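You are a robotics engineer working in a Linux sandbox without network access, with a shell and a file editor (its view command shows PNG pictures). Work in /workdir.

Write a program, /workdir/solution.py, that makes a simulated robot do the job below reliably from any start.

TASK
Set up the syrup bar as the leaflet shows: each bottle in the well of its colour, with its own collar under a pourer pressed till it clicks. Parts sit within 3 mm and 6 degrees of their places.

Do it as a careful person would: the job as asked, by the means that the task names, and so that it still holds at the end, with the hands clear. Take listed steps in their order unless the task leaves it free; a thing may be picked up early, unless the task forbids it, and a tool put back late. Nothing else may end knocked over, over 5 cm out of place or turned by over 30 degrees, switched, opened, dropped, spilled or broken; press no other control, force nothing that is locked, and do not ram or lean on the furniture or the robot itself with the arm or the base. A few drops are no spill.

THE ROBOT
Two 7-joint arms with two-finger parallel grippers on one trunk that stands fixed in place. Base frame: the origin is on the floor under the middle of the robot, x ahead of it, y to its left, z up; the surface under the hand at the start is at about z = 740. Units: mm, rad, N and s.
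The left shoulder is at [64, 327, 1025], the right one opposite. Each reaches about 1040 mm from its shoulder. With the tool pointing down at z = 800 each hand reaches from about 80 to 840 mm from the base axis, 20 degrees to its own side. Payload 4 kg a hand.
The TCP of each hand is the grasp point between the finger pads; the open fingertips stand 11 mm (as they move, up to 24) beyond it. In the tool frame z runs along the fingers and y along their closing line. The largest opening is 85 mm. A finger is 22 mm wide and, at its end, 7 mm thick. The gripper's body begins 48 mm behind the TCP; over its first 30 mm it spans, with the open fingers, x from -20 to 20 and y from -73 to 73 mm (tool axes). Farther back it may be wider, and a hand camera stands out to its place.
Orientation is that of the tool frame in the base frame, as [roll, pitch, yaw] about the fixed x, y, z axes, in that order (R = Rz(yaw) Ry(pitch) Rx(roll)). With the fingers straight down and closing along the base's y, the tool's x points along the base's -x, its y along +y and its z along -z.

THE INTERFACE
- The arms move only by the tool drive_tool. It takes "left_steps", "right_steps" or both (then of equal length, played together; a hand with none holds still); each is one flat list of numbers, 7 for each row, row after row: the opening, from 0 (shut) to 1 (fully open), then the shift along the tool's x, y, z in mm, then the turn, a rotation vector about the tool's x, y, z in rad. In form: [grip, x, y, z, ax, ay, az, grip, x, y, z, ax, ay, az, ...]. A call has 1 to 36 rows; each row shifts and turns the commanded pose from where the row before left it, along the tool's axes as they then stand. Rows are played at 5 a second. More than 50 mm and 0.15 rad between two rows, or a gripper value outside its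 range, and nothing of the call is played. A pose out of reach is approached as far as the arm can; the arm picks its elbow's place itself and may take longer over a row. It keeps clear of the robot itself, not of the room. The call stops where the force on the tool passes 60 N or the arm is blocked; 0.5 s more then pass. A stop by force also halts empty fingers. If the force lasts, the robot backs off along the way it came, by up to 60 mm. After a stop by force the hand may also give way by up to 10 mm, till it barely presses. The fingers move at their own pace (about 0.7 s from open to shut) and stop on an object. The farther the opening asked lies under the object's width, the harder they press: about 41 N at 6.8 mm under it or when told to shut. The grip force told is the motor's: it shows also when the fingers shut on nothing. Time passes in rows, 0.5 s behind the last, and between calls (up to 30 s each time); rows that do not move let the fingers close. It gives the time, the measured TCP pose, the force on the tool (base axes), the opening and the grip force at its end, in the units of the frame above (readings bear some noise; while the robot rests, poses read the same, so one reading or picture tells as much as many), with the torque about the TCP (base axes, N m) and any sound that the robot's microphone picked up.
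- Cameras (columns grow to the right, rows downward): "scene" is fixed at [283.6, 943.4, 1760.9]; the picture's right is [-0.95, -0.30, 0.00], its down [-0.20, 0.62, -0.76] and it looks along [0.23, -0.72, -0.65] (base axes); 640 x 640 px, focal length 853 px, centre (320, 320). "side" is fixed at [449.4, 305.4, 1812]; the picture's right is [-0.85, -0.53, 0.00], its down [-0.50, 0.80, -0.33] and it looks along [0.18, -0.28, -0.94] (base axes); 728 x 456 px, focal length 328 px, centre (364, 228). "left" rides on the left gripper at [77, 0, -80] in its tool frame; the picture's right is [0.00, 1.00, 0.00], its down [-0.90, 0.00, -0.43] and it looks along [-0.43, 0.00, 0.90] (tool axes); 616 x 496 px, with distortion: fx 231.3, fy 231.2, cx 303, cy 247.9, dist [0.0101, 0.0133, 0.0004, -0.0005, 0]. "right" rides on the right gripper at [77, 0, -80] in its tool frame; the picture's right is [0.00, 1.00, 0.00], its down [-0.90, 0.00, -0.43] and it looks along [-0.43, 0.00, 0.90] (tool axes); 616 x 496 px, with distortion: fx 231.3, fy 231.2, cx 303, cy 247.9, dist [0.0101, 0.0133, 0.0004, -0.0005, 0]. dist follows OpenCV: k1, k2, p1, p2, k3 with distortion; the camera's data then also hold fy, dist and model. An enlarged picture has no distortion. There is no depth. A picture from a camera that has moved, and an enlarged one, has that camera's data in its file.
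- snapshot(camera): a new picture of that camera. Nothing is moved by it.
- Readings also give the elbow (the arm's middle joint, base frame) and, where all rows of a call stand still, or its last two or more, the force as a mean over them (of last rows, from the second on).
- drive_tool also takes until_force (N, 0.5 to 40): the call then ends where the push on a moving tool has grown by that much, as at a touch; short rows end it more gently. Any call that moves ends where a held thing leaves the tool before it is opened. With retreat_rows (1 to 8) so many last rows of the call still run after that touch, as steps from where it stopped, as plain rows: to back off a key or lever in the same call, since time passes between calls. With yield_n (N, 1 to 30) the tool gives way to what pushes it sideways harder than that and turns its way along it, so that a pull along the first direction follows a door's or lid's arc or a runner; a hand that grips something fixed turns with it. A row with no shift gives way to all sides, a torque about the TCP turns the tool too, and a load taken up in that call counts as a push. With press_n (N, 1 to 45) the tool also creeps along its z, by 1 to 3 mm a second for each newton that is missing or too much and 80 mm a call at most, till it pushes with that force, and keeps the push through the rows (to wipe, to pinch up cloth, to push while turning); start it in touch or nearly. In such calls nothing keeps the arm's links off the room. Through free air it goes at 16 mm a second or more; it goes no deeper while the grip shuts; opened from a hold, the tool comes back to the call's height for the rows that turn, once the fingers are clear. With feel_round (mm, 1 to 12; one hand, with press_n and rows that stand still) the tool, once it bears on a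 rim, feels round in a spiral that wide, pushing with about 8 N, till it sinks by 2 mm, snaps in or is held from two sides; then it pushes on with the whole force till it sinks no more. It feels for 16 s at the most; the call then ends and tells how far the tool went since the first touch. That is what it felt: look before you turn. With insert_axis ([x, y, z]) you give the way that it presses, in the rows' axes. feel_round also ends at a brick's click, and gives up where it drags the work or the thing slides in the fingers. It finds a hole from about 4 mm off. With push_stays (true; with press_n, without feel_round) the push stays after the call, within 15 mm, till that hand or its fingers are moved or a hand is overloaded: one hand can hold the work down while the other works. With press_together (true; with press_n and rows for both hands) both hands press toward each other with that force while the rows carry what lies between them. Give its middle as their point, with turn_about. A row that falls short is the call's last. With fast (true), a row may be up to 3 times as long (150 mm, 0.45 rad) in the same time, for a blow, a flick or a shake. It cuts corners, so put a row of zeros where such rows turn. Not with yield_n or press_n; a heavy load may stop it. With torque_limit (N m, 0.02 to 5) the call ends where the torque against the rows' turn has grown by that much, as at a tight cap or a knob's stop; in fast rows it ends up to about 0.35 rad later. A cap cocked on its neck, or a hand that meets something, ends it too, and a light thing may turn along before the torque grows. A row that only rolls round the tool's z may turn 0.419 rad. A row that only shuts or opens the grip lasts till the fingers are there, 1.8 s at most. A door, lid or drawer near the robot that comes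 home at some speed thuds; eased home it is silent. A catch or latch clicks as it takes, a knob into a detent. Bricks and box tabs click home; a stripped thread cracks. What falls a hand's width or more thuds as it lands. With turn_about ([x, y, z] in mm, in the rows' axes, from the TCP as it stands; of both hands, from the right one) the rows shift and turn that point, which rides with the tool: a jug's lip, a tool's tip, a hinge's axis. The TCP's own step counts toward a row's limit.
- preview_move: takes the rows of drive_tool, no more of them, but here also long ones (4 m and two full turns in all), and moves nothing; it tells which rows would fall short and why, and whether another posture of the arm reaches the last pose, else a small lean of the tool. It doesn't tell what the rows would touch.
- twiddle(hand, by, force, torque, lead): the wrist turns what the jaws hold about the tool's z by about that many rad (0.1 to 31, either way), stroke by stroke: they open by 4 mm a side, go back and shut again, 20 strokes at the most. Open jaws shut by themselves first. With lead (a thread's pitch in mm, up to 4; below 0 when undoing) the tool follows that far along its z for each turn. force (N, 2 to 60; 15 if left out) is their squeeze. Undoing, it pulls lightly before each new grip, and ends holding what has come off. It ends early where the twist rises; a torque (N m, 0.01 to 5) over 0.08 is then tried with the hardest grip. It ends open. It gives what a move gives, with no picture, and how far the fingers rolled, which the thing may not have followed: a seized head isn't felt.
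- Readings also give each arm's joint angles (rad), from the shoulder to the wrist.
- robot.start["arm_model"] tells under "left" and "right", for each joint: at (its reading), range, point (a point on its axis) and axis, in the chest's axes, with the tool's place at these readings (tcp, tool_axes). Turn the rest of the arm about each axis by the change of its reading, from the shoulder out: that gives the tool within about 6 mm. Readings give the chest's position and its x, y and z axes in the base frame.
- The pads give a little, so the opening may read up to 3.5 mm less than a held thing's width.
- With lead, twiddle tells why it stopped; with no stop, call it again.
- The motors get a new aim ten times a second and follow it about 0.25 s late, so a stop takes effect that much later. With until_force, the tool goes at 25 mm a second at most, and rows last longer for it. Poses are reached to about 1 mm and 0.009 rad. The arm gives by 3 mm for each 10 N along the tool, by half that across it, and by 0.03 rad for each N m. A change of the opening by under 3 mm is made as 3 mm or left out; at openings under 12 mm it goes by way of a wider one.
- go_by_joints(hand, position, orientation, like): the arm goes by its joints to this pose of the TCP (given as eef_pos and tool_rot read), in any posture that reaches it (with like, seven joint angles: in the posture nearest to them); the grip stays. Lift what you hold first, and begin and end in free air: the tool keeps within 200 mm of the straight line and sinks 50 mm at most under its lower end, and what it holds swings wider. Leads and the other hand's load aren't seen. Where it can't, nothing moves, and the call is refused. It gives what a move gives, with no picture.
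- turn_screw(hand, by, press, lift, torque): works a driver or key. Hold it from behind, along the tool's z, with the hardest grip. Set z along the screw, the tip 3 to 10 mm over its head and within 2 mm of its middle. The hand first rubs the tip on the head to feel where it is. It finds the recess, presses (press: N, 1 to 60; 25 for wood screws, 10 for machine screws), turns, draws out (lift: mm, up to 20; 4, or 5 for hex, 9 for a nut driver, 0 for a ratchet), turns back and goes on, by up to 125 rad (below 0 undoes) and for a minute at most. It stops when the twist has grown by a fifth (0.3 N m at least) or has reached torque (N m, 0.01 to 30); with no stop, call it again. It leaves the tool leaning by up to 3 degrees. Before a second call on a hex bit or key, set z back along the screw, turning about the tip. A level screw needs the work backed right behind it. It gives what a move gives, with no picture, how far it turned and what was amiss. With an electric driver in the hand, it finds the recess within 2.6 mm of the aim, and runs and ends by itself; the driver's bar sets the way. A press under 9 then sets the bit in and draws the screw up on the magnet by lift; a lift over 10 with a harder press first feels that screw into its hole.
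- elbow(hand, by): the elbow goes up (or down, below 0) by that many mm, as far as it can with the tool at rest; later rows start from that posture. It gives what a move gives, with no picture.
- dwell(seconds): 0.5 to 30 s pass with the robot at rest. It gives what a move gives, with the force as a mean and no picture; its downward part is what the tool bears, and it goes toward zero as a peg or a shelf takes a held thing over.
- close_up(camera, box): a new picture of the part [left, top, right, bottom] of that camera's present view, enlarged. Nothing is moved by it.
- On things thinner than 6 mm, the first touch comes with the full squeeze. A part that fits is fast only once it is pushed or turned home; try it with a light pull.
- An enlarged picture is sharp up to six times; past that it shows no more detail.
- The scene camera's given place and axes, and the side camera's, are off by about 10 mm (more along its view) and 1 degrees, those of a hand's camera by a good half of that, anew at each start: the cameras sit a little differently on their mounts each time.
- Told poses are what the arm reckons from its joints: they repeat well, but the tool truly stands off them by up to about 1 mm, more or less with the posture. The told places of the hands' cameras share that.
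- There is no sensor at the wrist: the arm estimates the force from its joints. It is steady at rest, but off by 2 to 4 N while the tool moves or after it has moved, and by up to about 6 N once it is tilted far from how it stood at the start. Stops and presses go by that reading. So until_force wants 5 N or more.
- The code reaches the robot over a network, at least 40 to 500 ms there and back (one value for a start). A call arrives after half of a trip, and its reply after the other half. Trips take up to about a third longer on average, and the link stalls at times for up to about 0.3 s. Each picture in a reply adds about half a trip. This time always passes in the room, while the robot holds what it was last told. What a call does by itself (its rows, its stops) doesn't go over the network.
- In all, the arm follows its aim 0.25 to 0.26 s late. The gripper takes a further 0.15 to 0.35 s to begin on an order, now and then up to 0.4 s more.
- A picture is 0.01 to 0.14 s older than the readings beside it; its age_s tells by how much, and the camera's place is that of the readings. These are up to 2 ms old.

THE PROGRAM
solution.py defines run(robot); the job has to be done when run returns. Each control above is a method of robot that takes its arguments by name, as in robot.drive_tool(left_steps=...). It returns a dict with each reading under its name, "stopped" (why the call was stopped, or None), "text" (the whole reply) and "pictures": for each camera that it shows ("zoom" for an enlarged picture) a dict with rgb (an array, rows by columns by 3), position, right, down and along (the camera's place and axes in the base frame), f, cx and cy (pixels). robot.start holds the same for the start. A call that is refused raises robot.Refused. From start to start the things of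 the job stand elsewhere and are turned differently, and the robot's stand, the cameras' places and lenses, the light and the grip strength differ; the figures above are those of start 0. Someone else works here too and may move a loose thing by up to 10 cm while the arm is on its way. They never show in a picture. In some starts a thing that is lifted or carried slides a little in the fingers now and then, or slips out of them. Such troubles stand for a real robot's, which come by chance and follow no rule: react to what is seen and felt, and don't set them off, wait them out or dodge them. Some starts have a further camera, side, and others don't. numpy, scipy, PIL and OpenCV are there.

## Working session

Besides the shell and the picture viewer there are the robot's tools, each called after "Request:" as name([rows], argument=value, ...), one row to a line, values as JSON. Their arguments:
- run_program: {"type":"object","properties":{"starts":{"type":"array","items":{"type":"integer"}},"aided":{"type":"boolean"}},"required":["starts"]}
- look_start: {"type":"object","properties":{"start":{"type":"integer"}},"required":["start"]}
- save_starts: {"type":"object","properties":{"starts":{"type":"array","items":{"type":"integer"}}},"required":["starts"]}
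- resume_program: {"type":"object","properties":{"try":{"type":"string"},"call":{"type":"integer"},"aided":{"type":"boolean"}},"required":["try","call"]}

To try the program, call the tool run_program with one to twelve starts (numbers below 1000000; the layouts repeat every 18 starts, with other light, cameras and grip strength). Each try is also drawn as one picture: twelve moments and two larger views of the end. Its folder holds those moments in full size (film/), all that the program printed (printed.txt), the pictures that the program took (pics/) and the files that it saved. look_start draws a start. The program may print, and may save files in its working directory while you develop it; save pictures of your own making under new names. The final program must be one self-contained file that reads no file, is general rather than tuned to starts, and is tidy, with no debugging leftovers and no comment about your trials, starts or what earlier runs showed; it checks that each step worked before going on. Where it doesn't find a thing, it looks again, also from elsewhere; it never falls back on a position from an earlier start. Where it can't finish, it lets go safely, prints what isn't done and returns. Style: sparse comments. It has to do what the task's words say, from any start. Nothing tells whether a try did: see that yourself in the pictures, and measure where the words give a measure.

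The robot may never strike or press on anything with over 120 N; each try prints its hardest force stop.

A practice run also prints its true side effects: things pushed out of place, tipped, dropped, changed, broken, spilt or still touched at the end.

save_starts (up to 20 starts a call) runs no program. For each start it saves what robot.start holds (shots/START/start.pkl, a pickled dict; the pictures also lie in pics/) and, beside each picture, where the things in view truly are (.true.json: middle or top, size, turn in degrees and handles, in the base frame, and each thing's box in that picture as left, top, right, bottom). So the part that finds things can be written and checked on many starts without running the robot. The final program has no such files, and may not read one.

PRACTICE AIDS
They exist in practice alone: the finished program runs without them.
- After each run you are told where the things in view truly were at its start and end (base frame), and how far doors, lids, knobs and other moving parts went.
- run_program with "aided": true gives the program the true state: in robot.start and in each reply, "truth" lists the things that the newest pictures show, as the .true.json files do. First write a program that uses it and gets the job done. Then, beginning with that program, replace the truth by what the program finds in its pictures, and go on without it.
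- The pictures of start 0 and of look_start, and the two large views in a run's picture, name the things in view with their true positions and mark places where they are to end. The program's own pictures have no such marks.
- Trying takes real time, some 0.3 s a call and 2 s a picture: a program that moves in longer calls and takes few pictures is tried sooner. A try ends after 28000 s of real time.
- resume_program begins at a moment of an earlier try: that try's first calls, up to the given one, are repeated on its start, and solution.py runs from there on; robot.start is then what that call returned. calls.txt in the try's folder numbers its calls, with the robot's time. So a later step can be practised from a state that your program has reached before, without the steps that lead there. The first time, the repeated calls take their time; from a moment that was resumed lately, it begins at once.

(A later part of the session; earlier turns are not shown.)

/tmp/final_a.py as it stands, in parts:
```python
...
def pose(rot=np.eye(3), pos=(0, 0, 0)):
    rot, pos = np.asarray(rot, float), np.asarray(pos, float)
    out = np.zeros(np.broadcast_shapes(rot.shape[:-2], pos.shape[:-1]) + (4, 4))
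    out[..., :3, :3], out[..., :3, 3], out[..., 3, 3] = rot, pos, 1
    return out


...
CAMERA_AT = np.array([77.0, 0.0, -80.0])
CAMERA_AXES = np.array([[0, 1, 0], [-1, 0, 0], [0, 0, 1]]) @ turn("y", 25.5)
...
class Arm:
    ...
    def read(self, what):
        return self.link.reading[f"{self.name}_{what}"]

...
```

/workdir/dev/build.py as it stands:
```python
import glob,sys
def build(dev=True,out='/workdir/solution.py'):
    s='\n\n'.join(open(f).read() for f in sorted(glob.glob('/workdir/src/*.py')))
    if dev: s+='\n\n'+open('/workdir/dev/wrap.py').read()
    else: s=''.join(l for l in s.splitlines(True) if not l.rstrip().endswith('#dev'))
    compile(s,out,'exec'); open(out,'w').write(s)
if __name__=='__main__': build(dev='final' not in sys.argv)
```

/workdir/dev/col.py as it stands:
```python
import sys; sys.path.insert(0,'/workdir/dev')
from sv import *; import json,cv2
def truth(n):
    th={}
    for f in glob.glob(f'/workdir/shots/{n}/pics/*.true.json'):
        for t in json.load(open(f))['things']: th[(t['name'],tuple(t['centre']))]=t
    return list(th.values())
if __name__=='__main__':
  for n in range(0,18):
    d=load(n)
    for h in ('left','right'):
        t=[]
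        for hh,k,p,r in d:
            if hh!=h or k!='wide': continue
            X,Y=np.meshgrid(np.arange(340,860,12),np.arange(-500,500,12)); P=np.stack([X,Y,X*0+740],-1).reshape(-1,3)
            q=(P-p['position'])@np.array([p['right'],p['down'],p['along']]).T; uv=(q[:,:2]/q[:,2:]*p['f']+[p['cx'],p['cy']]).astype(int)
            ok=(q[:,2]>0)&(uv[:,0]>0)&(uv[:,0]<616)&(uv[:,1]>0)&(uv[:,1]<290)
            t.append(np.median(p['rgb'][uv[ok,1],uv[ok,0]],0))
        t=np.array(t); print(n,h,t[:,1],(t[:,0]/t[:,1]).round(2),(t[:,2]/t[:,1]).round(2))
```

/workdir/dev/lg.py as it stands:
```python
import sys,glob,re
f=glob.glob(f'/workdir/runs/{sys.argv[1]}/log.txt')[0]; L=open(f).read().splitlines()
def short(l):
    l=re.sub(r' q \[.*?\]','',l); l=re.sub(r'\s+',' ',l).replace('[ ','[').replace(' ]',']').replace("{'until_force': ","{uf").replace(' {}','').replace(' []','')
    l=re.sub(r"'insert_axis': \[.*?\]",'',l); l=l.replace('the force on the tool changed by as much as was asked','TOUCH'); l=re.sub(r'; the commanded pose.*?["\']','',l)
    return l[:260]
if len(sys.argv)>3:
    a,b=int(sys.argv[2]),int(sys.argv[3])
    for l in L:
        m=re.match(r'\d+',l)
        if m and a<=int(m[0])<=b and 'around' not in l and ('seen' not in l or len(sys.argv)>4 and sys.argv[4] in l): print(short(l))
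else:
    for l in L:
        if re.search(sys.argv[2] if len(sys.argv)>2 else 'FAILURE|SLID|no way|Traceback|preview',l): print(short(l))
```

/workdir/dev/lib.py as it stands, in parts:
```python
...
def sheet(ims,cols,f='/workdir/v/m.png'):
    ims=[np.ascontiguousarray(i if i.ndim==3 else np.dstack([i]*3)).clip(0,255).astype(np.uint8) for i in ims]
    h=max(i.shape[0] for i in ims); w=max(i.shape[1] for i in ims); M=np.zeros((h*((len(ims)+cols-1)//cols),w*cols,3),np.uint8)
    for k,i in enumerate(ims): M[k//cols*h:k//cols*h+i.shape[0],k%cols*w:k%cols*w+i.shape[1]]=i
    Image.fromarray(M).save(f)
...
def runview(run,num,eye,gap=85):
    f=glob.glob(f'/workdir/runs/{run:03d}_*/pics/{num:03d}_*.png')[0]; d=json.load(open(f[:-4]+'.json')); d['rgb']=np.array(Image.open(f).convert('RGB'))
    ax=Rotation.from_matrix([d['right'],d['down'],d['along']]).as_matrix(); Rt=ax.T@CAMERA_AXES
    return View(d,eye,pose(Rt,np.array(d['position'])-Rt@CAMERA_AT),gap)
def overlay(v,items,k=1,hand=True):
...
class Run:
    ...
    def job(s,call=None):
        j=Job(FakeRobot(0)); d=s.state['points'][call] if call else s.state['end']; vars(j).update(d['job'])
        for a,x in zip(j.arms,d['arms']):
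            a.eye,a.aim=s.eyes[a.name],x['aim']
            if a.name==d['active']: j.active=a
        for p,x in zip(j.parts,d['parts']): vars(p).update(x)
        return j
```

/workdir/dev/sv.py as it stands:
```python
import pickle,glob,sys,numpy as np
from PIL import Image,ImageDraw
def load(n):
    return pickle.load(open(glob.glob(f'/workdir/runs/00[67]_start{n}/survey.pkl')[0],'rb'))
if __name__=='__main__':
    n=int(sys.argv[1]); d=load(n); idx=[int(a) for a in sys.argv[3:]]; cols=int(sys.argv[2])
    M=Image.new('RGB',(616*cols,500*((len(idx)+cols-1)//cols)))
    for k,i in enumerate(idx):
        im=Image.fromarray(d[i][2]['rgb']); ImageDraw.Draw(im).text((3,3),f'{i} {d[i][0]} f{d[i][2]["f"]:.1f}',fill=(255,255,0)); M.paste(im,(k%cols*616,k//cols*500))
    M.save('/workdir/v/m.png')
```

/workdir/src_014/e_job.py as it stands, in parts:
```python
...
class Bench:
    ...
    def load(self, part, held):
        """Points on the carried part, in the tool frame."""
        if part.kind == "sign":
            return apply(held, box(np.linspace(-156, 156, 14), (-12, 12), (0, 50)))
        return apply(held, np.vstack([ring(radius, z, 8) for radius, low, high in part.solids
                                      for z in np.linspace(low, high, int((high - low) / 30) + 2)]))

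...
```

View /workdir/runs/024_start52/film.png

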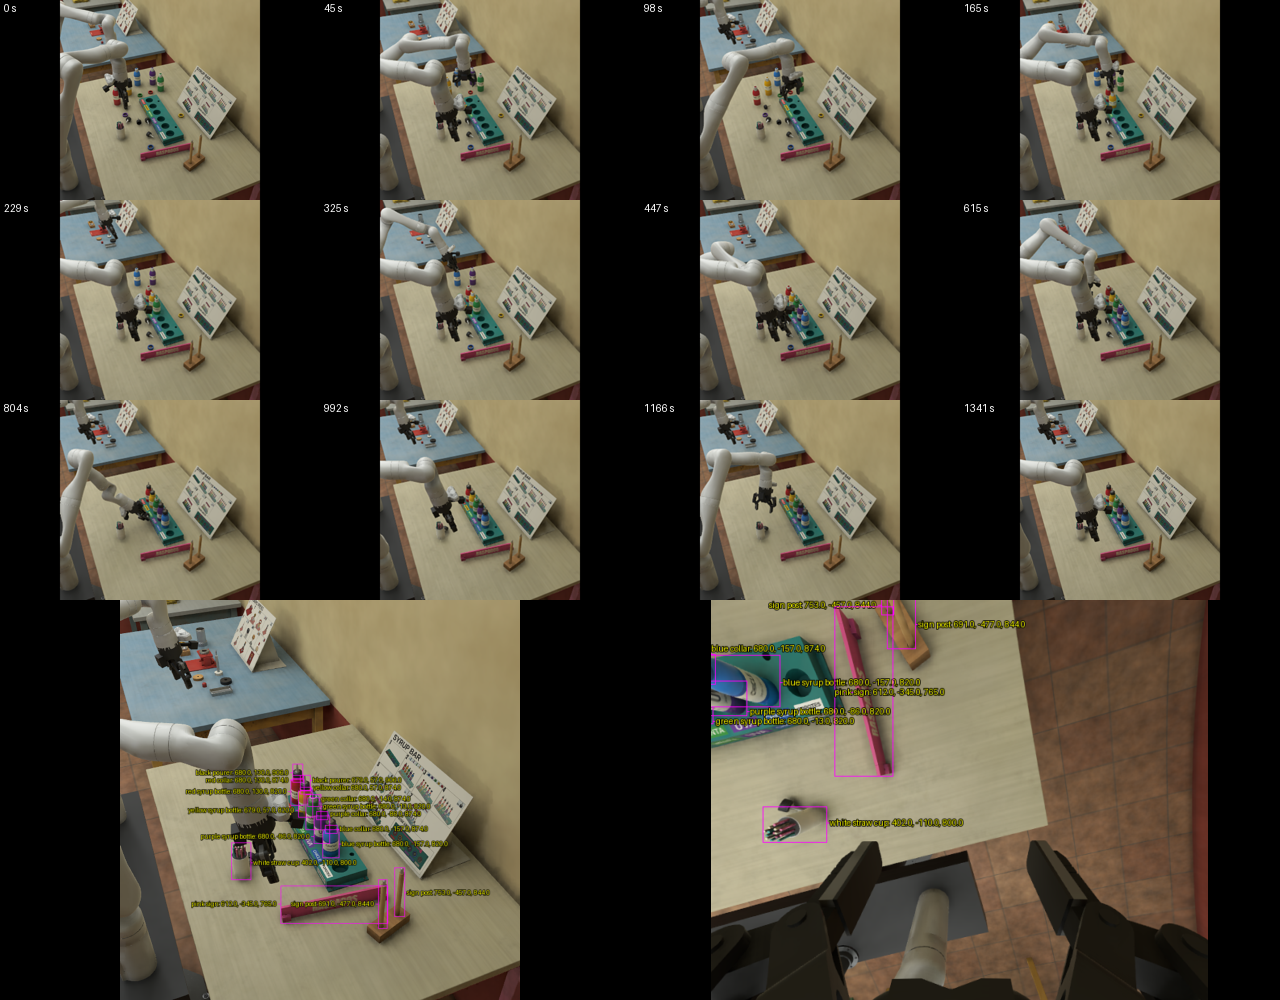

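```bash
cd /workdir/runs/024_start52; ls; ls pics | wc -l; head -3 calls.txt | cut -c1-200; grep -n "left the tool\|thud" calls.txt | cut -c1-200; tail -30 calls.txt | cut -c1-120; ls pics | tail -12
```

```text
calls.txt
film
film.png
pics
printed.txt
solution.py
404
1 1.7 s drive_tool
2 9.7 s go_by_joints
3 11.3 s drive_tool
749 1286.6 s preview_move
750 1290.1 s drive_tool
751 1290.4 s close_up
752 1290.8 s preview_move
753 1293.9 s drive_tool
754 1294.2 s close_up
755 1294.7 s preview_move
756 1298.5 s drive_tool
757 1298.8 s close_up
758 1299.3 s preview_move
759 1305.5 s drive_tool
760 1305.8 s close_up
761 1306.3 s preview_move
762 1310.9 s drive_tool
763 1311.2 s close_up
764 1311.7 s close_up
765 1312.2 s preview_move
766 1317.6 s drive_tool
767 1317.9 s close_up
768 1318.4 s close_up
769 1324.7 s preview_move
770 1330.5 s drive_tool
771 1330.8 s preview_move
772 1331.2 s close_up
773 1333.3 s drive_tool
774 1333.6 s close_up
775 1335.7 s drive_tool
776 1336.9 s drive_tool
777 1337.2 s preview_move
778 1341.2 s drive_tool
821_zoom.json
821_zoom.png
822_zoom.json
822_zoom.png
825_zoom.json
825_zoom.png
826_zoom.json
826_zoom.png
830_zoom.json
830_zoom.png
832_zoom.json
832_zoom.png
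```

```bash
cd /workdir/dev; cat > t21.py <<'E'
from lib import *
fs=sorted(glob.glob('/workdir/runs/024_start52/pics/*_zoom.png'),key=lambda f:int(f.split('/')[-1].split('_')[0]))
ims=[]
for f in fs[-125:]:
    d=json.load(open(f[:-4]+'.json'))
    p=np.array(d['position'])
    if d['f']>600 and p[2]<1000 and np.hypot(p[0]-430,p[1]+100)<200:
        im=np.array(Image.open(f).convert('RGB')); im=cv2.resize(im,(400,322),interpolation=cv2.INTER_AREA); cv2.putText(im,f.split('/')[-1][:3]+' %.0f '%d['f']+str(p.round()),(3,14),0,.45,(255,255,0),1); ims.append(im)
print(len(ims)); sheet(ims[-12:],4)
E
python3 t21.py
```

```text
8
```

View /workdir/v/m.png

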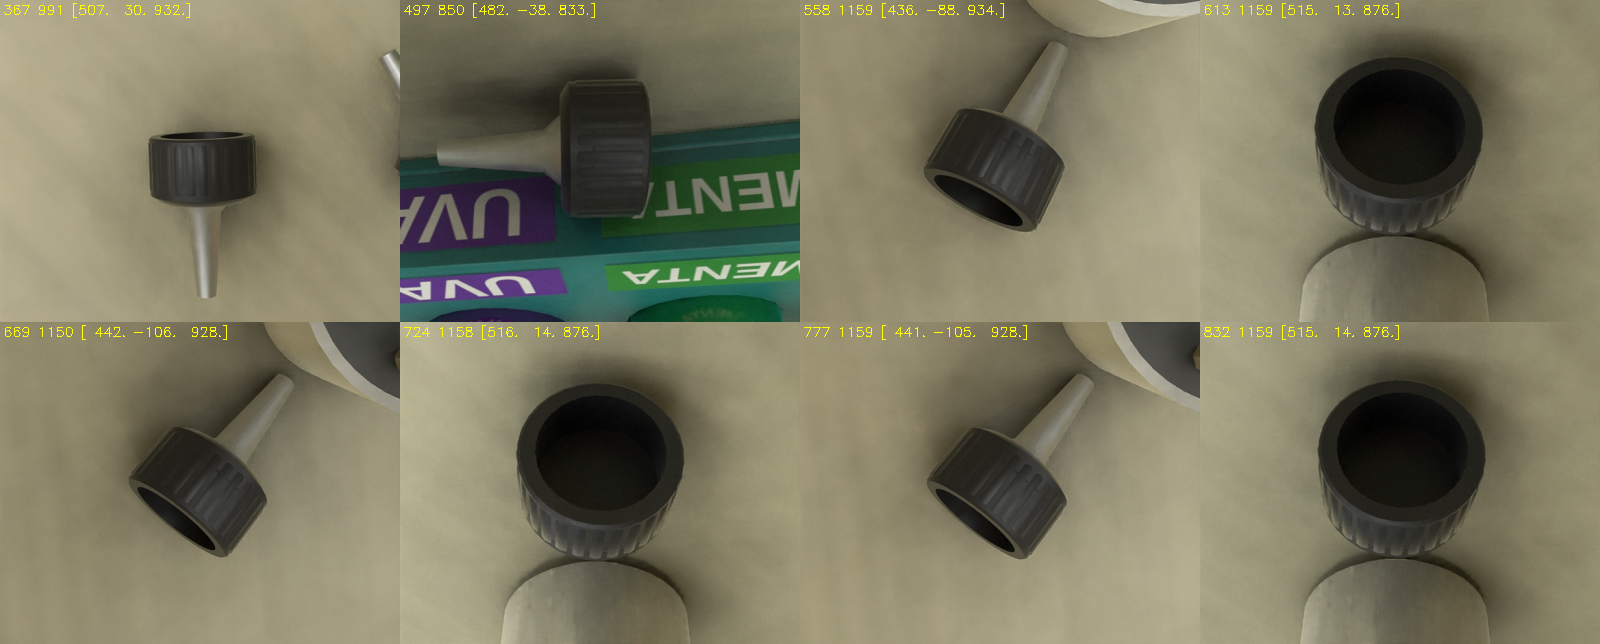

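```bash
cd /workdir; python3 dev/build.py
```

```text
(no output)
```

Request:
run_program(starts=[52])

```text
start 52: the program ran to its end; ended at 1395 s after 794 calls; force stops 0; side effects: sy pourer1 on the floor; picture: runs/025_start52/film.png
truly, at the start (base frame, mm): red syrup bottle middle [471.0, 224.0, 814.0], turned -57.0 degrees; red collar middle [735.0, 253.0, 746.0], turned 98.0 degrees; yellow syrup bottle middle [579.0, 303.0, 814.0], turned -75.0 degrees; yellow collar middle [829.0, -78.0, 746.0], turned -75.0 degrees; green syrup bottle middle [818.0, 254.0, 814.0], turned 97.0 degrees; green collar middle [650.0, 248.0, 746.0], turned -1.0 degrees; purple syrup bottle middle [794.0, 357.0, 814.0], turned 34.0 degrees; purple collar middle [485.0, 76.0, 746.0], turned 13.0 degrees; blue syrup bottle middle [680.0, 395.0, 814.0], turned -136.0 degrees; blue collar middle [539.0, -265.0, 746.0], turned -98.0 degrees; white straw cup middle [404.0, -110.0, 800.0], turned 123.0 degrees; sign post middle [691.0, -477.0, 844.0], turned -72.0 degrees; sign post middle [753.0, -457.0, 844.0], turned -72.0 degrees; pink sign middle [612.0, -345.0, 765.0], turned -7.0 degrees; black pourer middle [524.0, 147.0, 756.0], turned 6.0 degrees; black pourer middle [480.0, 3.0, 756.0], turned -132.0 degrees
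truly, at the end (base frame, mm): red syrup bottle middle [680.0, 130.0, 820.0], turned -69.0 degrees; red collar middle [681.0, 130.0, 874.0], turned 97.0 degrees; yellow syrup bottle middle [680.0, 58.0, 820.0], turned -85.0 degrees; yellow collar middle [680.0, 58.0, 874.0], turned -67.0 degrees; green syrup bottle middle [680.0, -15.0, 820.0], turned 86.0 degrees; green collar middle [680.0, -14.0, 874.0], turned -1.0 degrees; purple syrup bottle middle [680.0, -86.0, 820.0], turned -3.0 degrees; purple collar middle [680.0, -86.0, 874.0], turned -12.0 degrees; blue syrup bottle middle [680.0, -157.0, 820.0], turned -136.0 degrees; blue collar middle [680.0, -157.0, 874.0], turned -110.0 degrees; white straw cup middle [404.0, -110.0, 800.0], turned 123.0 degrees; sign post middle [691.0, -477.0, 844.0], turned -72.0 degrees; sign post middle [753.0, -457.0, 844.0], turned -72.0 degrees; pink sign middle [612.0, -345.0, 765.0], turned -7.0 degrees; black pourer middle [680.0, -157.0, 906.0], turned -156.0 degrees; black pourer middle [-557.0, -149.0, 16.0], turned 152.0 degrees
Looking again: the pourer is not where it was.
Looking again: the pourer slipped out.
Looking again: the pourer is not in sight.
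Looking again: the pourer is not in sight.
Looking again: the pourer is not in sight.
Looking again: the pourer is not in sight.
Looking again: the pourer is not in sight.
Looking again: the pourer is not in sight.
Stopped: the pourer is not in sight.
Not done: pourer, cup, post, post, sign.
calls 794 clock 1394.9 real 1075 surveys 9
```

```bash
cd /workdir/dev; python3 lg.py 025_start52 | cut -c1-200 | head -12; c=$(grep "FAILURE the pourer slipped" ../runs/025_start52/log.txt | head -1 | cut -d' ' -f1); python3 lg.py 025_start52 $((c-16)) $((c+1)) | grep -v "seen\|around" | cut -c1-260;  python3 lg.py 025_start52 "plan pourer" | cut -c1-200;  c=$(grep "FAILURE the pourer is not where" ../runs/025_start52/log.txt | head -1 | cut -d' ' -f1); python3 lg.py 025_start52 $((c-16)) $((c+1)) | grep -v "seen" | cut -c1-260
```

```text
260 FAILURE the pourer is not where it was
351 preview: left hand would fall short: row 8, 9, 10, 11, 12, 13, 14, 15, 16 (row 8: joint 1 at its end (1 is at the shoulder); short by 9.0 mm and 0.035 rad; another posture of the arm reaches the l
406 in hand [0.1 -0. -0.] 0.1 0.66 loose [-0.7 -0. 0.2] 3.4 0.9 SLID
447 FAILURE the pourer slipped out
549 FAILURE the pourer is not in sight
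589 FAILURE the pourer is not in sight
629 FAILURE the pourer is not in sight
669 FAILURE the pourer is not in sight
706 FAILURE the pourer is not in sight
746 FAILURE the pourer is not in sight
764 preview: right hand would fall short: row 22, 23, 24 (row 22: joint 1 at its end (1 is at the shoulder); short by 4.0 mm and 0.122 rad; another posture of the arm reaches the last pose)
764 no way False
431 right 4 at [684.5 -85.1 943.7] [14.8 4.5 -0.5] err [-2.1 -1.1 -33.9] F [0.3, -1.4, 1.4] gap 15.1
432 right 3 at [686.5 -83.7 977.4] [14.9 5.8 0.3] err [-0.1 0.3 -0.2] F [-0.5, 0.0, 1.7] gap 15.1
433 right 2 at [686.5 -83.6 977.6] [14.9 5.8 0.3] err [-0.1 0.3 0.1] F [-0.5, -0.1, 1.6] gap 84.8
433 == checkpoint 797.8
433 plan pourer left 1.88 direct pick [482.3 4.5 768.7] [46. 25. 0.] 49.5 place [669.2 53.4 904.4] [-156. -65. -0.] 43.5
435 right 15 at [400.1 -490.1 1129.2] [-15.1 12. 0.] err [0.1 -0.1 -0.8] F [0.3, 0.1, 0.7] gap 84.8
437 left 16 at [483. 4.5 921.3] [46.3 25.1 0.1] err [0.7 0. 0.] F [1.9, 0.4, -0.7] gap 85.3
440 left 5 at [482.8 4.7 828.4] [46.3 25.1 0.1] err [0.5 0.2 -0.3] F [0.8, -0.1, -0.3] gap 85.3
441 inspect pourer [-0.5 -0.3 0.] 1.0 0.78 colour 1 at [495.7 18.9 757.3]
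442 left 2 at [482.8 4.6 828.7] [46.3 25.1 0.1] err [0.4 0.1 0.] F [0.7, -0.2, -0.1] gap 49.1
443 left 3 at [482.7 4.4 802.2] [47.3 25.1 0.1] err [0.6 0.4 -0.8] F [-0.5, -0.8, -0.9] gap 49.1
444 left 7 {uf8} at [482.4 3.9 768.5] [47.3 25.1 0.1] err [0.3 -0.1 -0.2] F [0.7, 0.4, -1.2] gap 49.1
445 left 2 at [482.2 3.8 768.9] [47.5 25. 0.1] err [0. -0.2 0.2] F [0.2, 0.5, -1.3] gap 31.5
446 left 4 at [482. 3.8 810.8] [47.6 24.9 -0.1] err [-0.1 -0.2 0.1] F [0.9, -0.4, -0.9] gap 31.5
447 left 47 at [560. 39.9 956.2] [-54.6 -20.1 0.1] err [-109. -13.4 25.7] F [1.3, 0.1, -1.7] gap 0.0 ['heard: thud, thud', 'stopped in row 25 (left hand): the held thing left the tool]
447 FAILURE the pourer slipped out
448 left 4 at [558.3 40.7 997.5] [-54.5 -20.1 0.3] err [-1.7 0.8 -0.7] F [1.3, -1.4, -2.1] gap 0.0
252 plan pourer left 1.75 direct pick [482.4 5.5 768.7] [47. 25. 0.] 49.5 place [676.1 69. 904.4] [108. -65. -0.] 43.5
308 plan pourer right 1.18 direct pick [558.2 -155.8 768.4] [117. -35. -0.] 49.5 place [681. 119. 907.] [96. 55. -0.] 43.5
314 plan pourer right 1.87 direct pick [564.8 -177.3 773.4] [-63. -25. 12.] 49.5 place [664.8 136.8 904.4] [-24. 65. -0.] 43.5
348 plan pourer left 1.77 direct pick [515.9 145.1 768.] [7. -12. -0.] 49.5 place [668.7 -160.2 900.3] [12. 78. -0.] 43.5
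353 plan pourer left 1.82 direct pick [515.9 145.1 768.] [7. -12. -0.] 49.5 place [669.4 -162.3 900.3] [24. 78. -0.] 43.5
386 plan pourer right 2.66 direct pick [546.3 -28.2 768.7] [78. -25. -0.] 40.5 place [673.7 -76. 904.4] [-60. 65. -0.] 43.5
433 plan pourer left 1.88 direct pick [482.3 4.5 768.7] [46. 25. 0.] 49.5 place [669.2 53.4 904.4] [-156. -65. -0.] 43.5
492 plan pourer left 4.6 relay pick [596.5 -57.1 767.6] [-7. 18. -0.] 66.0 place [504. -12.7 765.4] [90. -42. -0.] 60.0
512 plan pourer left 1.53 direct pick [500.2 -20. 768.7] [-0. -25. -0.] 49.5 place [672. 49.5 904.4] [48. 65. -0.] 43.5
518 plan pourer left 1.53 direct pick [499.8 -13.8 768.7] [-0. -25. -0.] 49.5 place [672. 49.5 904.4] [48. 65. -0.] 43.5
244 right 14 at [675.4 54.7 937.5] [35.9 27.8 0.1] err [-0.1 -0.4 0.4] F [0.4, -2.0, 0.3] gap 35.3
245 in hand [-0.2 -0.1 0.1] 0.0 0.92 loose [-0.7 -0.1 0.9] 1.7 0.97 
245 rack offset [0. 0.] nan
246 right 2 at [675.9 55.2 934.] [35.9 27.9 -0.] err [0.2 0.1 0.7] F [1.0, -1.3, -0.1] gap 35.3
247 right 9 {uf6} at [676. 55.6 895.4] [35.9 27.9 0.1] err [0.3 0.5 4.1] F [1.7, -2.0, 1.7] gap 35.3 ["stopped in row 9 (right hand): TOUCHs line, as far along as t"]
247 remaining -0.9 -0.9
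248 right 2 at [675.7 54.4 895.5] [35.9 27.9 0.1] err [-0.3 -1.2 0.1] F [2.0, -1.1, 1.5] gap 48.1
249 right 4 at [675.7 54.1 938.1] [35.9 27.9 0.1] err [0. -0.3 0.6] F [-0.3, -2.4, -0.3] gap 48.1
250 right 3 at [674.6 55. 955.5] [35.9 27.9 0.1] err [-0.9 -0. -0.1] F [3.0, -0.8, -1.0] gap 48.1
251 right 2 at [675.7 54.5 955.8] [36.4 27.9 0.1] err [0.4 -0.5 0.2] F [0.6, -2.1, -0.9] gap 84.8
252 confirm yellow collar [0.9 1. 0.1] 0.0 0.96
252 == checkpoint 438.1
252 plan pourer left 1.75 direct pick [482.4 5.5 768.7] [47. 25. 0.] 49.5 place [676.1 69. 904.4] [108. -65. -0.] 43.5
254 right 18 at [400.1 -491.4 1128.3] [-15. 11.9 0.3] err [0.1 -1.4 -1.7] F [1.0, 0.4, 0.4] gap 84.8
256 left 16 at [482.6 5.9 921.1] [47.2 25. -0.1] err [0.2 0.4 -0.2] F [1.3, -0.6, 0.2] gap 84.8
259 left 5 at [481.5 5. 828.1] [47.2 25.1 -0.1] err [-0.9 -0.5 -0.6] F [-0.6, -0.9, -1.0] gap 84.8
260 inspect pourer [-0.1 -0.9 0.] 0.3 0.67 colour 1 at [495.9 19.4 757.3]
260 FAILURE the pourer is not where it was
261 left 5 at [481.3 4.9 907.9] [47.3 25. -0.1] err [-0.2 -0.1 -0.2] F [-0.1, 0.0, -0.6] gap 84.8
```

```bash
cd /workdir/dev; cat > t22.py <<'E'
from lib import *
D='/workdir/runs/024_start52'
fs=sorted(glob.glob(D+'/pics/*_zoom.png'),key=lambda f:int(f.split('/')[-1].split('_')[0]))
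r=Run('025_start52'); j=r.job(433)
def load_view(f):
    d=json.load(open(f[:-4]+'.json')); d['rgb']=np.array(Image.open(f).convert('RGB'))
    ax=Rotation.from_matrix([d['right'],d['down'],d['along']]).as_matrix(); Rt=ax.T@CAMERA_AXES
    return d,pose(Rt,np.array(d['position'])-Rt@CAMERA_AT)
if __name__=='__main__':
    print(open(fs[0][:-4]+'.json').read()[:600])
    for f in fs[-118:]:
        d=json.load(open(f[:-4]+'.json')); print(f.split('/')[-1][:3],round(d['f']),np.round(d['position']),end=' | ')
E
python3 t22.py | cut -c1-5000
```

```text
{"position": [452.3, 418.5, 1216.7], "right": [-0.0046, -1.0, 0.0011], "down": [-0.983, 0.0047, 0.1837], "along": [-0.1837, -0.0003, -0.983], "f": 239.6, "cx": 305.7, "cy": 250.4, "age_s": 0.071}
405 1056 [ 687.  201. 1017.] | 413 1161 [ 687.  200. 1051.] | 430 240 [ 602. -275.  960.] | 432 964 [ 602. -276.  872.] | 441 1072 [ 686. -142. 1032.] | 448 1160 [ 686. -142. 1067.] | 463 240 [575.  73. 961.] | 465 977 [573.  73. 868.] | 472 1081 [ 684. -209. 1033.] | 479 1160 [ 686. -209. 1067.] | 495 240 [482. -38. 929.] | 497 850 [482. -38. 833.] | 510 240 [ 433. -480. 1201.] | 513 240 [ 646. -530. 1215.] | 516 240 [ 433. -150. 1202.] | 519 240 [ 726. -204. 1162.] | 522 240 [ 622. -176. 1101.] | 526 240 [ 632. -231. 1089.] | 529 240 [ 525.  -15. 1051.] | 530 564 [ 525.  -15. 1051.] | 533 240 [ 460. -176. 1027.] | 534 606 [ 460. -176. 1027.] | 539 240 [ 432.  359. 1202.] | 542 240 [ 644.  408. 1215.] | 545 240 [ 432.   30. 1201.] | 548 240 [ 725.   82. 1162.] | 551 240 [ 620.  -46. 1100.] | 556 240 [ 436.  -88. 1028.] | 558 1159 [436. -88. 934.] | 563 240 [ 383.  400. 1226.] | 566 240 [ 595.  448. 1239.] | 569 240 [ 382.   69. 1226.] | 572 240 [ 676.  122. 1187.] | 575 240 [ 596.   -4. 1100.] | 578 240 [ 606.   50. 1089.] | 583 240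 [ 385. -440. 1226.] | 586 240 [ 595. -490. 1240.] | 590 240 [ 384. -110. 1226.] | 593 240 [ 676. -164. 1186.] | 596 240 [ 597. -135. 1100.] | 599 240 [ 607. -191. 1089.] | 602 240 [ 488.  -28. 1054.] | 603 564 [ 488.  -28. 1053.] | 606 240 [ 424. -192. 1029.] | 607 606 [ 424. -192. 1029.] | 611 240 [515.  13. 969.] | 613 1159 [515.  13. 876.] | 619 240 [ 455. -420. 1216.] | 622 240 [ 666. -471. 1230.] | 625 240 [ 454.  -90. 1216.] | 628 240 [ 746. -144. 1176.] | 631 240 [ 632. -116. 1100.] | 634 240 [ 642. -171. 1089.] | 637 240 [ 488.  -30. 1054.] | 638 564 [ 488.  -30. 1054.] | 641 240 [ 424. -190. 1030.] | 642 606 [ 424. -190. 1030.] | 647 240 [ 453.  419. 1216.] | 650 240 [ 665.  469. 1230.] | 653 240 [ 453.   89. 1216.] | 657 240 [ 746.  142. 1176.] | 660 240 [ 631.   15. 1100.] | 663 240 [ 641.   70. 1089.] | 667 240 [ 441. -105. 1022.] | 669 1150 [ 442. -106.  928.] | 674 240 [ 404.  460. 1216.] | 677 240 [ 615.  509. 1229.] | 680 240 [ 403.  129. 1216.] | 683 240 [ 696.  182. 1176.] | 686 240 [ 606.   56. 1100.] | 690 240 [ 616.  110. 1088.] | 695 240 [ 404. -381. 1216.] | 698 240 [ 616. -430. 1230.] | 701 240 [ 403.  -51. 1216.] | 704 240 [ 696. -104. 1177.] | 707 240 [ 607.  -76. 1100.] | 710 240 [ 618. -131. 1089.] | 713 240 [ 488.  -28. 1054.] | 714 561 [ 488.  -28. 1054.] | 717 240 [ 425. -191. 1029.] | 718 606 [ 425. -191. 1029.] | 722 240 [516.  14. 969.] | 724 1158 [516.  14. 876.] | 730 240 [ 434. -481. 1200.] | 733 240 [ 646. -530. 1214.] | 736 240 [ 434. -150. 1200.] | 739 240 [ 726. -204. 1162.] | 742 240 [ 622. -176. 1101.] | 745 240 [ 632. -231. 1089.] | 748 240 [ 489.  -28. 1053.] | 749 561 [ 489.  -28. 1053.] | 752 240 [ 424. -190. 1029.] | 753 606 [ 424. -190. 1029.] | 758 240 [ 432.  359. 1200.] | 761 240 [ 645.  410. 1215.] | 764 240 [ 432.   30.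 1201.] | 767 240 [ 726.   81. 1161.] | 771 240 [ 622.  -45. 1100.] | 775 240 [ 441. -105. 1021.] | 777 1159 [ 441. -105.  928.] | 782 240 [ 382.  398. 1226.] | 785 240 [ 594.  450. 1240.] | 788 240 [ 383.   69. 1226.] | 791 240 [ 676.  122. 1186.] | 794 240 [ 597.   -5. 1100.] | 797 240 [ 606.   50. 1089.] | 802 240 [ 384. -441. 1226.] | 805 240 [ 596. -491. 1240.] | 808 240 [ 383. -111. 1226.] | 811 240 [ 675. -164. 1186.] | 815 240 [ 598. -135. 1100.] | 818 240 [ 607. -191. 1088.] | 821 240 [ 489.  -28. 1053.] | 822 561 [ 489.  -28. 1053.] | 825 240 [ 424. -191. 1029.] | 826 606 [ 424. -191. 1029.] | 830 240 [515.  13. 969.] | 832 1159 [515.  14. 876.] | 
```

```bash
cd /workdir; ls; wc -l src/*.py; cat src/a_base.py
```

```text
dev
pics
runs
shots
show.py
solution.py
src
src_014
src_017
src_021
start0
v
   75 src/a_base.py
  241 src/b_see.py
  292 src/c_parts.py
  268 src/d_plan.py
  274 src/e_job.py
  545 src/f_run.py
 1695 total
"""Sets up the syrup bar: bottles, collars, pourers, straw cup, posts and sign, in this order."""
from itertools import chain, product

import cv2
import numpy as np
from scipy.ndimage import gaussian_filter1d, map_coordinates
from scipy.optimize import linear_sum_assignment
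from scipy.spatial.transform import Rotation

UP = np.array([0.0, 0.0, 1.0])
TABLE = 740.0
BENCH = (300.0, 1000.0, -640.0, 560.0)
FLAVOURS = ("red", "yellow", "green", "purple", "blue")

# The rack in its own frame: origin on the table amid the wells, x toward the post holes.
RACK_TOP, WELL_FLOOR, BLOCK_TOP = 35.0, 6.0, 30.0
RACK_FRONT, RACK_BACK, RACK_END = -61.8, 71.8, 221.8
WELLS = np.array([[0.0, (2.5 - i) * 72] for i in range(6)])
HOLES = np.array([[56.0, 144.0], [56.0, -144.0]])


def unit(v):
    return v / np.maximum(np.linalg.norm(v, axis=-1, keepdims=True), 1e-9)


def dot(a, b):
    return (a * b).sum(-1)


def turn(axis, degrees):
    return Rotation.from_rotvec(np.multiply.outer(np.radians(degrees), np.eye(3)["xyz".index(axis)])).as_matrix()


def pose(rot=np.eye(3), pos=(0, 0, 0)):
    rot, pos = np.asarray(rot, float), np.asarray(pos, float)
    out = np.zeros(np.broadcast_shapes(rot.shape[:-2], pos.shape[:-1]) + (4, 4))
    out[..., :3, :3], out[..., :3, 3], out[..., 3, 3] = rot, pos, 1
    return out


def shifted(frame, by):
    out = frame.copy()
    out[..., :3, 3] += by
    return out


def apply(frame, points):
    return np.asarray(points, float) @ np.swapaxes(frame[..., :3, :3], -1, -2) + (
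        frame[..., None, :3, 3] if frame.ndim > 2 else frame[:3, 3])


def angle_between(a, b):
    return np.degrees(np.arccos(np.clip((dot(a[..., :3, :3], b[..., :3, :3]).sum(-1) - 1) / 2, -1, 1)))


def angle_about(a, b, axis):
    return np.degrees(np.arctan2(dot(np.cross(a, b), axis), dot(a, b)))


def ring(radius, z, count=32):
    t = np.arange(count) * 2 * np.pi / count
    return np.c_[radius * np.cos(t), radius * np.sin(t), np.full(count, float(z))]


def lathe(*profile):
    return np.vstack([ring(radius, z) for radius, z in profile])


def box(xs, ys, zs):
    return np.array([[x, y, z] for x in xs for y in ys for z in zs], float)


def tip_reach(gap):
    """How far the fingertips stand beyond the TCP at this opening."""
    return 24 - 51.4 * (1 - np.sqrt(1 - ((gap / 2 - 4.5) / 57.15) ** 2))
```

```bash
cd /workdir; cat src/b_see.py
```

```text
CAMERA_AT = np.array([77.0, 0.0, -80.0])
CAMERA_AXES = np.array([[0, 1, 0], [-1, 0, 0], [0, 0, 1]]) @ turn("y", 25.5)

# Hue range in degrees and least saturation, once the table's colour is balanced.
HUES = {"red": (-8, 18, 0.36), "yellow": (41, 66, 0.45), "green": (88, 148, 0.25), "purple": (250, 310, 0.18),
        "blue": (196, 235, 0.2), "teal": (153, 192, 0.3), "pink": (318, 352, 0.33), "wood": (18, 40, 0.4)}


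class Eye:
    """What is learnt about one hand camera: its offset on the mount and its colour gains."""

    def __init__(self):
        self.mount = np.zeros(6)
        self.gain = np.ones(3)


class View:
    def __init__(self, picture, eye, tool, gap):
        self.rgb, self.eye, self.tool, self.gap = picture["rgb"], eye, tool, gap
        self.f = picture["f"]
        self.centre = np.array([picture["cx"], picture["cy"]]) - 0.5
        self.place, self.axes = apply(tool, CAMERA_AT), CAMERA_AXES @ tool[:3, :3].T
        self.size = np.array(self.rgb.shape[1::-1])
        self.maps = {}

    def camera(self):
        mount = self.eye.mount
        return self.place + mount[:3] @ self.axes, cv2.Rodrigues(mount[3:])[0] @ self.axes

    def project(self, points):
        place, axes = self.camera()
        q = (points - place) @ axes.T
        return q[..., :2] / np.maximum(q[..., 2:], 5.0) * self.f + self.centre

    def faces(self, point):
        return dot(point - self.place, self.axes[2]) > 40

    def scale(self, points):
        place, axes = self.camera()
        return self.f / np.maximum((points - place) @ axes[2], 5.0)

    def gradient(self, points, normal):
        """Pixels that each point's image goes along its normal for a mm's shift along x, y and z."""
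        uv = self.project(points)
        return np.stack([dot(self.project(points + 0.01 * e) - uv, normal) * 100 for e in np.eye(3)], -1)

    def across(self, points, tangent, side):
        """Image normals of edges that run along tangent, pointing toward side."""
        uv = self.project(points)
        normal = unit(self.project(points + 0.1 * tangent) - uv)[:, ::-1] * [1, -1]
        return normal * np.sign(dot(self.project(points + 0.1 * side) - uv, normal))[:, None]

    def sample(self, image, points):
        """The image's values where these points show, NaN outside of it."""
        uv = self.project(points).astype(np.float32)
        flat = uv.reshape(-1, uv.shape[-2], 2) if uv.ndim > 2 else uv[None]
        out = cv2.remap(image, flat, None, cv2.INTER_LINEAR, borderValue=(np.nan,) * 4)
        return out.reshape(uv.shape[:-1] + image.shape[2:])

    def cover(self, hulls, margin):
        """The pixels that these convex bodies cover, each widened by the margin in mm."""
        mask = np.zeros(self.rgb.shape[:2], np.uint8)
        place, axes = self.camera()
        for points in hulls:
            if ((points - place) @ axes[2]).max() > 10:
                hull = cv2.convexHull(self.project(points).clip(-2e4, 2e4).astype(np.int32))
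                cv2.fillConvexPoly(mask, hull, 1)
                cv2.polylines(mask, [hull], True, 1, int(2 * margin * np.median(self.scale(points)) + 1))
        return mask > 0

    def map(self, name):
        """The balanced picture, a mix of its channels, a mask, or how much each pixel looks like the named stuff."""
        image = self.maps.pop(name) if name in self.maps else self.make_map(name)
        self.maps = dict([*self.maps.items()][-7:] + [(name, image)])
        return image

    def make_map(self, name):
        if name == "rgb":
            return cv2.GaussianBlur(self.rgb * self.eye.gain.astype(np.float32), (0, 0), 0.6)
        if isinstance(name, tuple):
            return self.map("rgb") @ np.float32(name)
        if name == "hsv":
            return cv2.cvtColor(self.map("rgb"), cv2.COLOR_RGB2HSV)
        if name == "hand":
            return self.cover([apply(self.tool, hull) for hull in finger_hulls(self.gap)], 1.2)
        if name == "edges":
            return edge_distances(cv2.GaussianBlur(np.sqrt(self.map("rgb")), (0, 0), 1.1))
        hue, sat, val = cv2.split(self.map("hsv"))
        if name == "dark":
            return ramp(val, 0.62, 0.42) * ramp(sat, 0.45, 0.3)
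        if name == "steel":
            return ramp(sat, 0.19, 0.11)
        if name == "straws":
            pink, teal = (cv2.GaussianBlur(ramp(abs(hue - middle), 32, 24) * ramp(sat, 0.12, 0.22), (0, 0), self.f / 45)
                          for middle in (326, 160))
            return ramp(np.minimum(pink, teal), 0.01, 0.09)
        low, high, least = HUES[name]
        if name in ("yellow", "wood"):
            hue = hue + 10 * ramp(sat, 0.66, 0.78)
        off = abs((hue - (low + high) / 2 + 180) % 360 - 180) - (high - low) / 2
        return ramp(off, 2.5, -2.5) * ramp(sat, least - 0.06, least + 0.06) * ramp(val, 0.1, 0.2)


def edge_distances(image):
    """For each of twelve directions, every pixel's distance to the nearest edge that faces that way."""
    dx, dy = (cv2.Sobel(image, cv2.CV_32F, *order) * 1000 for order in ((1, 0), (0, 1)))
    edge = cv2.Canny(dx.astype(np.int16), dy.astype(np.int16), 55, 100, L2gradient=True) > 0
    facing = np.arctan2((2 * dx * dy).sum(-1), (dx * dx - dy * dy).sum(-1))
    return np.array([cv2.distanceTransform(np.uint8(~edge | (np.cos(facing - k * np.pi / 6) < 0.8)), cv2.DIST_L2, 5)
                     for k in range(12)])


def ramp(value, zero, one):
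    return np.clip((value - zero) / (one - zero), 0, 1)


def finger_hulls(gap):
    """Convex bodies in the tool frame that make up the fingers and the palm."""
    half, tip = gap / 2, tip_reach(gap)
    hulls = [box((-20, 20), (-38, 38), (-50, -70))]
    for side in (1, -1):
        hulls += [hull * [1, side, 1] for hull in (
            np.vstack([box((-11, 8.5), (half, half + 7.5), (tip,)), box((-11, 11), (half, half + 7.5), (tip - 38,))]),
            box((-8, 8), (half + 5, half + 13.5), (tip - 6, tip - 40)),
            np.vstack([box((-9, 9), (half + 3, half + 17), (tip - 30,)),
                       box((-10, 10), (half, half + 29), (tip - 41, tip - 55))]),
            np.vstack([box((-20, 20), (half - 1, half + 14), (tip - 37,)), box((-20, 20), (4, 22), (-62,))]),
            np.vstack([box((-12, 12), (half + 10, half + 29), (tip - 43,)), box((-12, 12), (45, 70), (-75,))]))]
    return hulls


def grid(xs, ys, z):
    x, y = np.meshgrid(xs, ys, indexing="ij")
    return np.stack([x, y, np.full(x.shape, float(z))], -1)


def balance(views):
    """Sets a camera's gains so that the table top shows in its true colour at brightness 1."""
    points = grid(np.arange(340, 860, 8.0), np.arange(-500, 500, 8.0), TABLE)
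    seen = np.vstack([v.sample(v.rgb.astype(np.float32), points).reshape(-1, 3) for v in views])
    seen = seen[np.isfinite(seen[:, 0])]
    seen = seen[(seen.min(1) > 0.55 * seen.max(1)) & (seen[:, 1] > 60) & (seen.max(1) < 250)]
    level = np.median(seen[:, 1])
    views[0].eye.gain = np.array([1.05, 1, 0.8]) / np.median(seen / seen[:, 1:2], 0) / level


def find_edges(image, uv, normal, reach):
    """Offset along each normal to the steepest rise of the image, with that slope and the value past it."""
    steps = np.arange(-reach - 2, reach + 2.1, 0.5)
    at = uv[:, None] + normal[:, None] * steps[:, None]
    line = map_coordinates(image, [at[..., 1], at[..., 0]], order=1, cval=np.nan)
    slope = gaussian_filter1d(line, 2, axis=1, order=1)
    slope[~np.isfinite(line).all(1)] = 0
    rows = np.arange(len(uv))
    best = slope[:, 4:-4].argmax(1) + 4
    before, peak, after = (slope[rows, best + d] for d in (-1, 0, 1))
    fine = 0.25 * (before - after) / np.minimum(before - 2 * peak + after, -1e-9)
    peak = np.where((peak >= before) & (peak >= after), peak, 0)
    return steps[best] + fine.clip(-0.5, 0.5), peak, line[rows, best + 4]


def rack_edges():
    """Points on the edges of the rack's top, each with the direction toward the teal side."""
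    circle = ring(1, 0, 40)
    points = [circle * 25.68 + [*at, 0] for at in WELLS] + [circle[::2] * 7.41 + [*at, 0] for at in HOLES]
    inward = [circle] * 6 + [circle[::2]] * 2
    for a, b, count, way in (((RACK_BACK, -215), (RACK_BACK, 215), 40, (-1, 0)),
                             ((RACK_FRONT, -215), (RACK_FRONT, 215), 40, (1, 0)),
                             ((-55, RACK_END), (65, RACK_END), 14, (0, -1)),
                             ((-55, -RACK_END), (65, -RACK_END), 14, (0, 1))):
        points.append(np.linspace([*a, 0], [*b, 0], count))
        inward.append(np.tile([*way, 0], (count, 1)))
    return np.vstack(points) + UP * RACK_TOP, np.vstack(inward)


def fingertip_edges(gap):
    """Points on the fingertips' outline in the tool frame, with each edge's direction and its outer side."""
    points, tangent, side = [], [], []
    tip, half = tip_reach(gap), gap / 2 - 0.12
    for s in (1, -1):
        for a, b, out in (((8.45, half + 1.5, tip), (8.45, half + 5, tip), (1, 0, 1)),
                          ((8, half, tip), (-8, half, tip), (0, -1, 0)),
                          ((-11, half, tip - 3), (-11, half, tip - 25), (0, -1, 0))):
            line = np.linspace(a, b, 8) * [1, s, 1]
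            points.append(line)
            tangent.append(np.tile(unit(line[-1] - line[0]), (8, 1)))
            side.append(np.tile(np.multiply(out, [1, s, 1]), (8, 1)))
    return np.vstack(points), np.vstack(tangent), np.vstack(side)


def calibrate(views, rack):
    """Fits the rack's pose and the cameras' mounts to the edges of the rack and of the fingertips."""
    points, inward = rack_edges()
    eyes = list({id(v.eye): v.eye for v in views}.values())
    rack = rack.copy()
    wobble = np.zeros((len(views), 6))
    spread = np.r_[50, 50, 10, 1, np.tile([8, 8, 8, 0.015, 0.015, 0.015], len(eyes)),
                   np.tile([0.4, 0.4, 0.4, 0.001, 0.001, 0.001], len(views))]
    for reach in (22, 16, 12, 8, 6, 4, 3, 2, 1.5, 1.5):
        frame = pose(turn("z", rack[3]), rack[:3])
        blocks = []
        for k, view in enumerate(views):
            place, axes = view.camera()
            rgb = view.map("rgb")
            world, way = apply(frame, points), inward @ frame[:3, :3].T
            world += wobble[k, :3] + np.cross(wobble[k, 3:], world - place)
            sets = [(world, np.cross(way, UP), way, rgb[..., 1] - 0.8 * rgb[..., 0], 0.01, 0.28)]
            if reach < 10:
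                tips, tangent, side = fingertip_edges(view.gap)
                rot = view.tool[:3, :3].T
                sets.append((apply(view.tool, tips), tangent @ rot, side @ rot, rgb[..., 1], 0.04, 0.55))
            for on_finger, (at, tangent, side, image, least_slope, least_past) in enumerate(sets):
                normal, scale = view.across(at, tangent, side), view.scale(at)
                offset, slope, past = find_edges(image, view.project(at), normal, max(3, int(reach * np.median(scale))))
                ok = (slope > least_slope) & (past > least_past)
                at, g = at[ok], view.gradient(at[ok], normal[ok])
                spin = np.cross(at - place, g)
                jac = np.zeros((len(at), len(spread)))
                jac[:, 4 + 6 * eyes.index(view.eye):][:, :6] = np.c_[-g @ axes.T, spin @ axes.T]
                if not on_finger:
                    jac[:, :4] = np.c_[g, np.cross(at - rack[:3], g)[:, 2]]
                    jac[:, 4 + 6 * (len(eyes) + k):][:, :6] = np.c_[g, spin]
                blocks.append((jac, offset[ok], np.maximum(reach / 4 * scale[ok], 0.5)))
        jac, offset, sigma = (np.concatenate(part) for part in zip(*blocks))
        held = np.r_[0, 0, rack[2] - TABLE, 0, np.concatenate([eye.mount for eye in eyes]), wobble.ravel()]
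        step, rest = solve(jac, offset, sigma, held, spread)
        rack += step[:4] * [1, 1, 1, 180 / np.pi]
        for k, eye in enumerate(eyes):
            eye.mount = eye.mount + step[4 + 6 * k:][:6]
        wobble += step[4 + 6 * len(eyes):].reshape(-1, 6)
    return pose(turn("z", rack[3]), rack[:3]), np.mean(abs(rest) < 1)


def solve(jac, offset, sigma, held, spread):
    """A robust Gauss-Newton step for parameters that now lie at held, with a prior of that spread about zero."""
    rest = offset
    for _ in range(6):
        weighed = jac.T / (sigma ** 2 + rest ** 2) / 4
        step = np.linalg.solve(weighed @ jac + np.diag(spread ** -2.0), weighed @ offset - held / spread ** 2)
        rest = offset - jac @ step
    return step, rest
```

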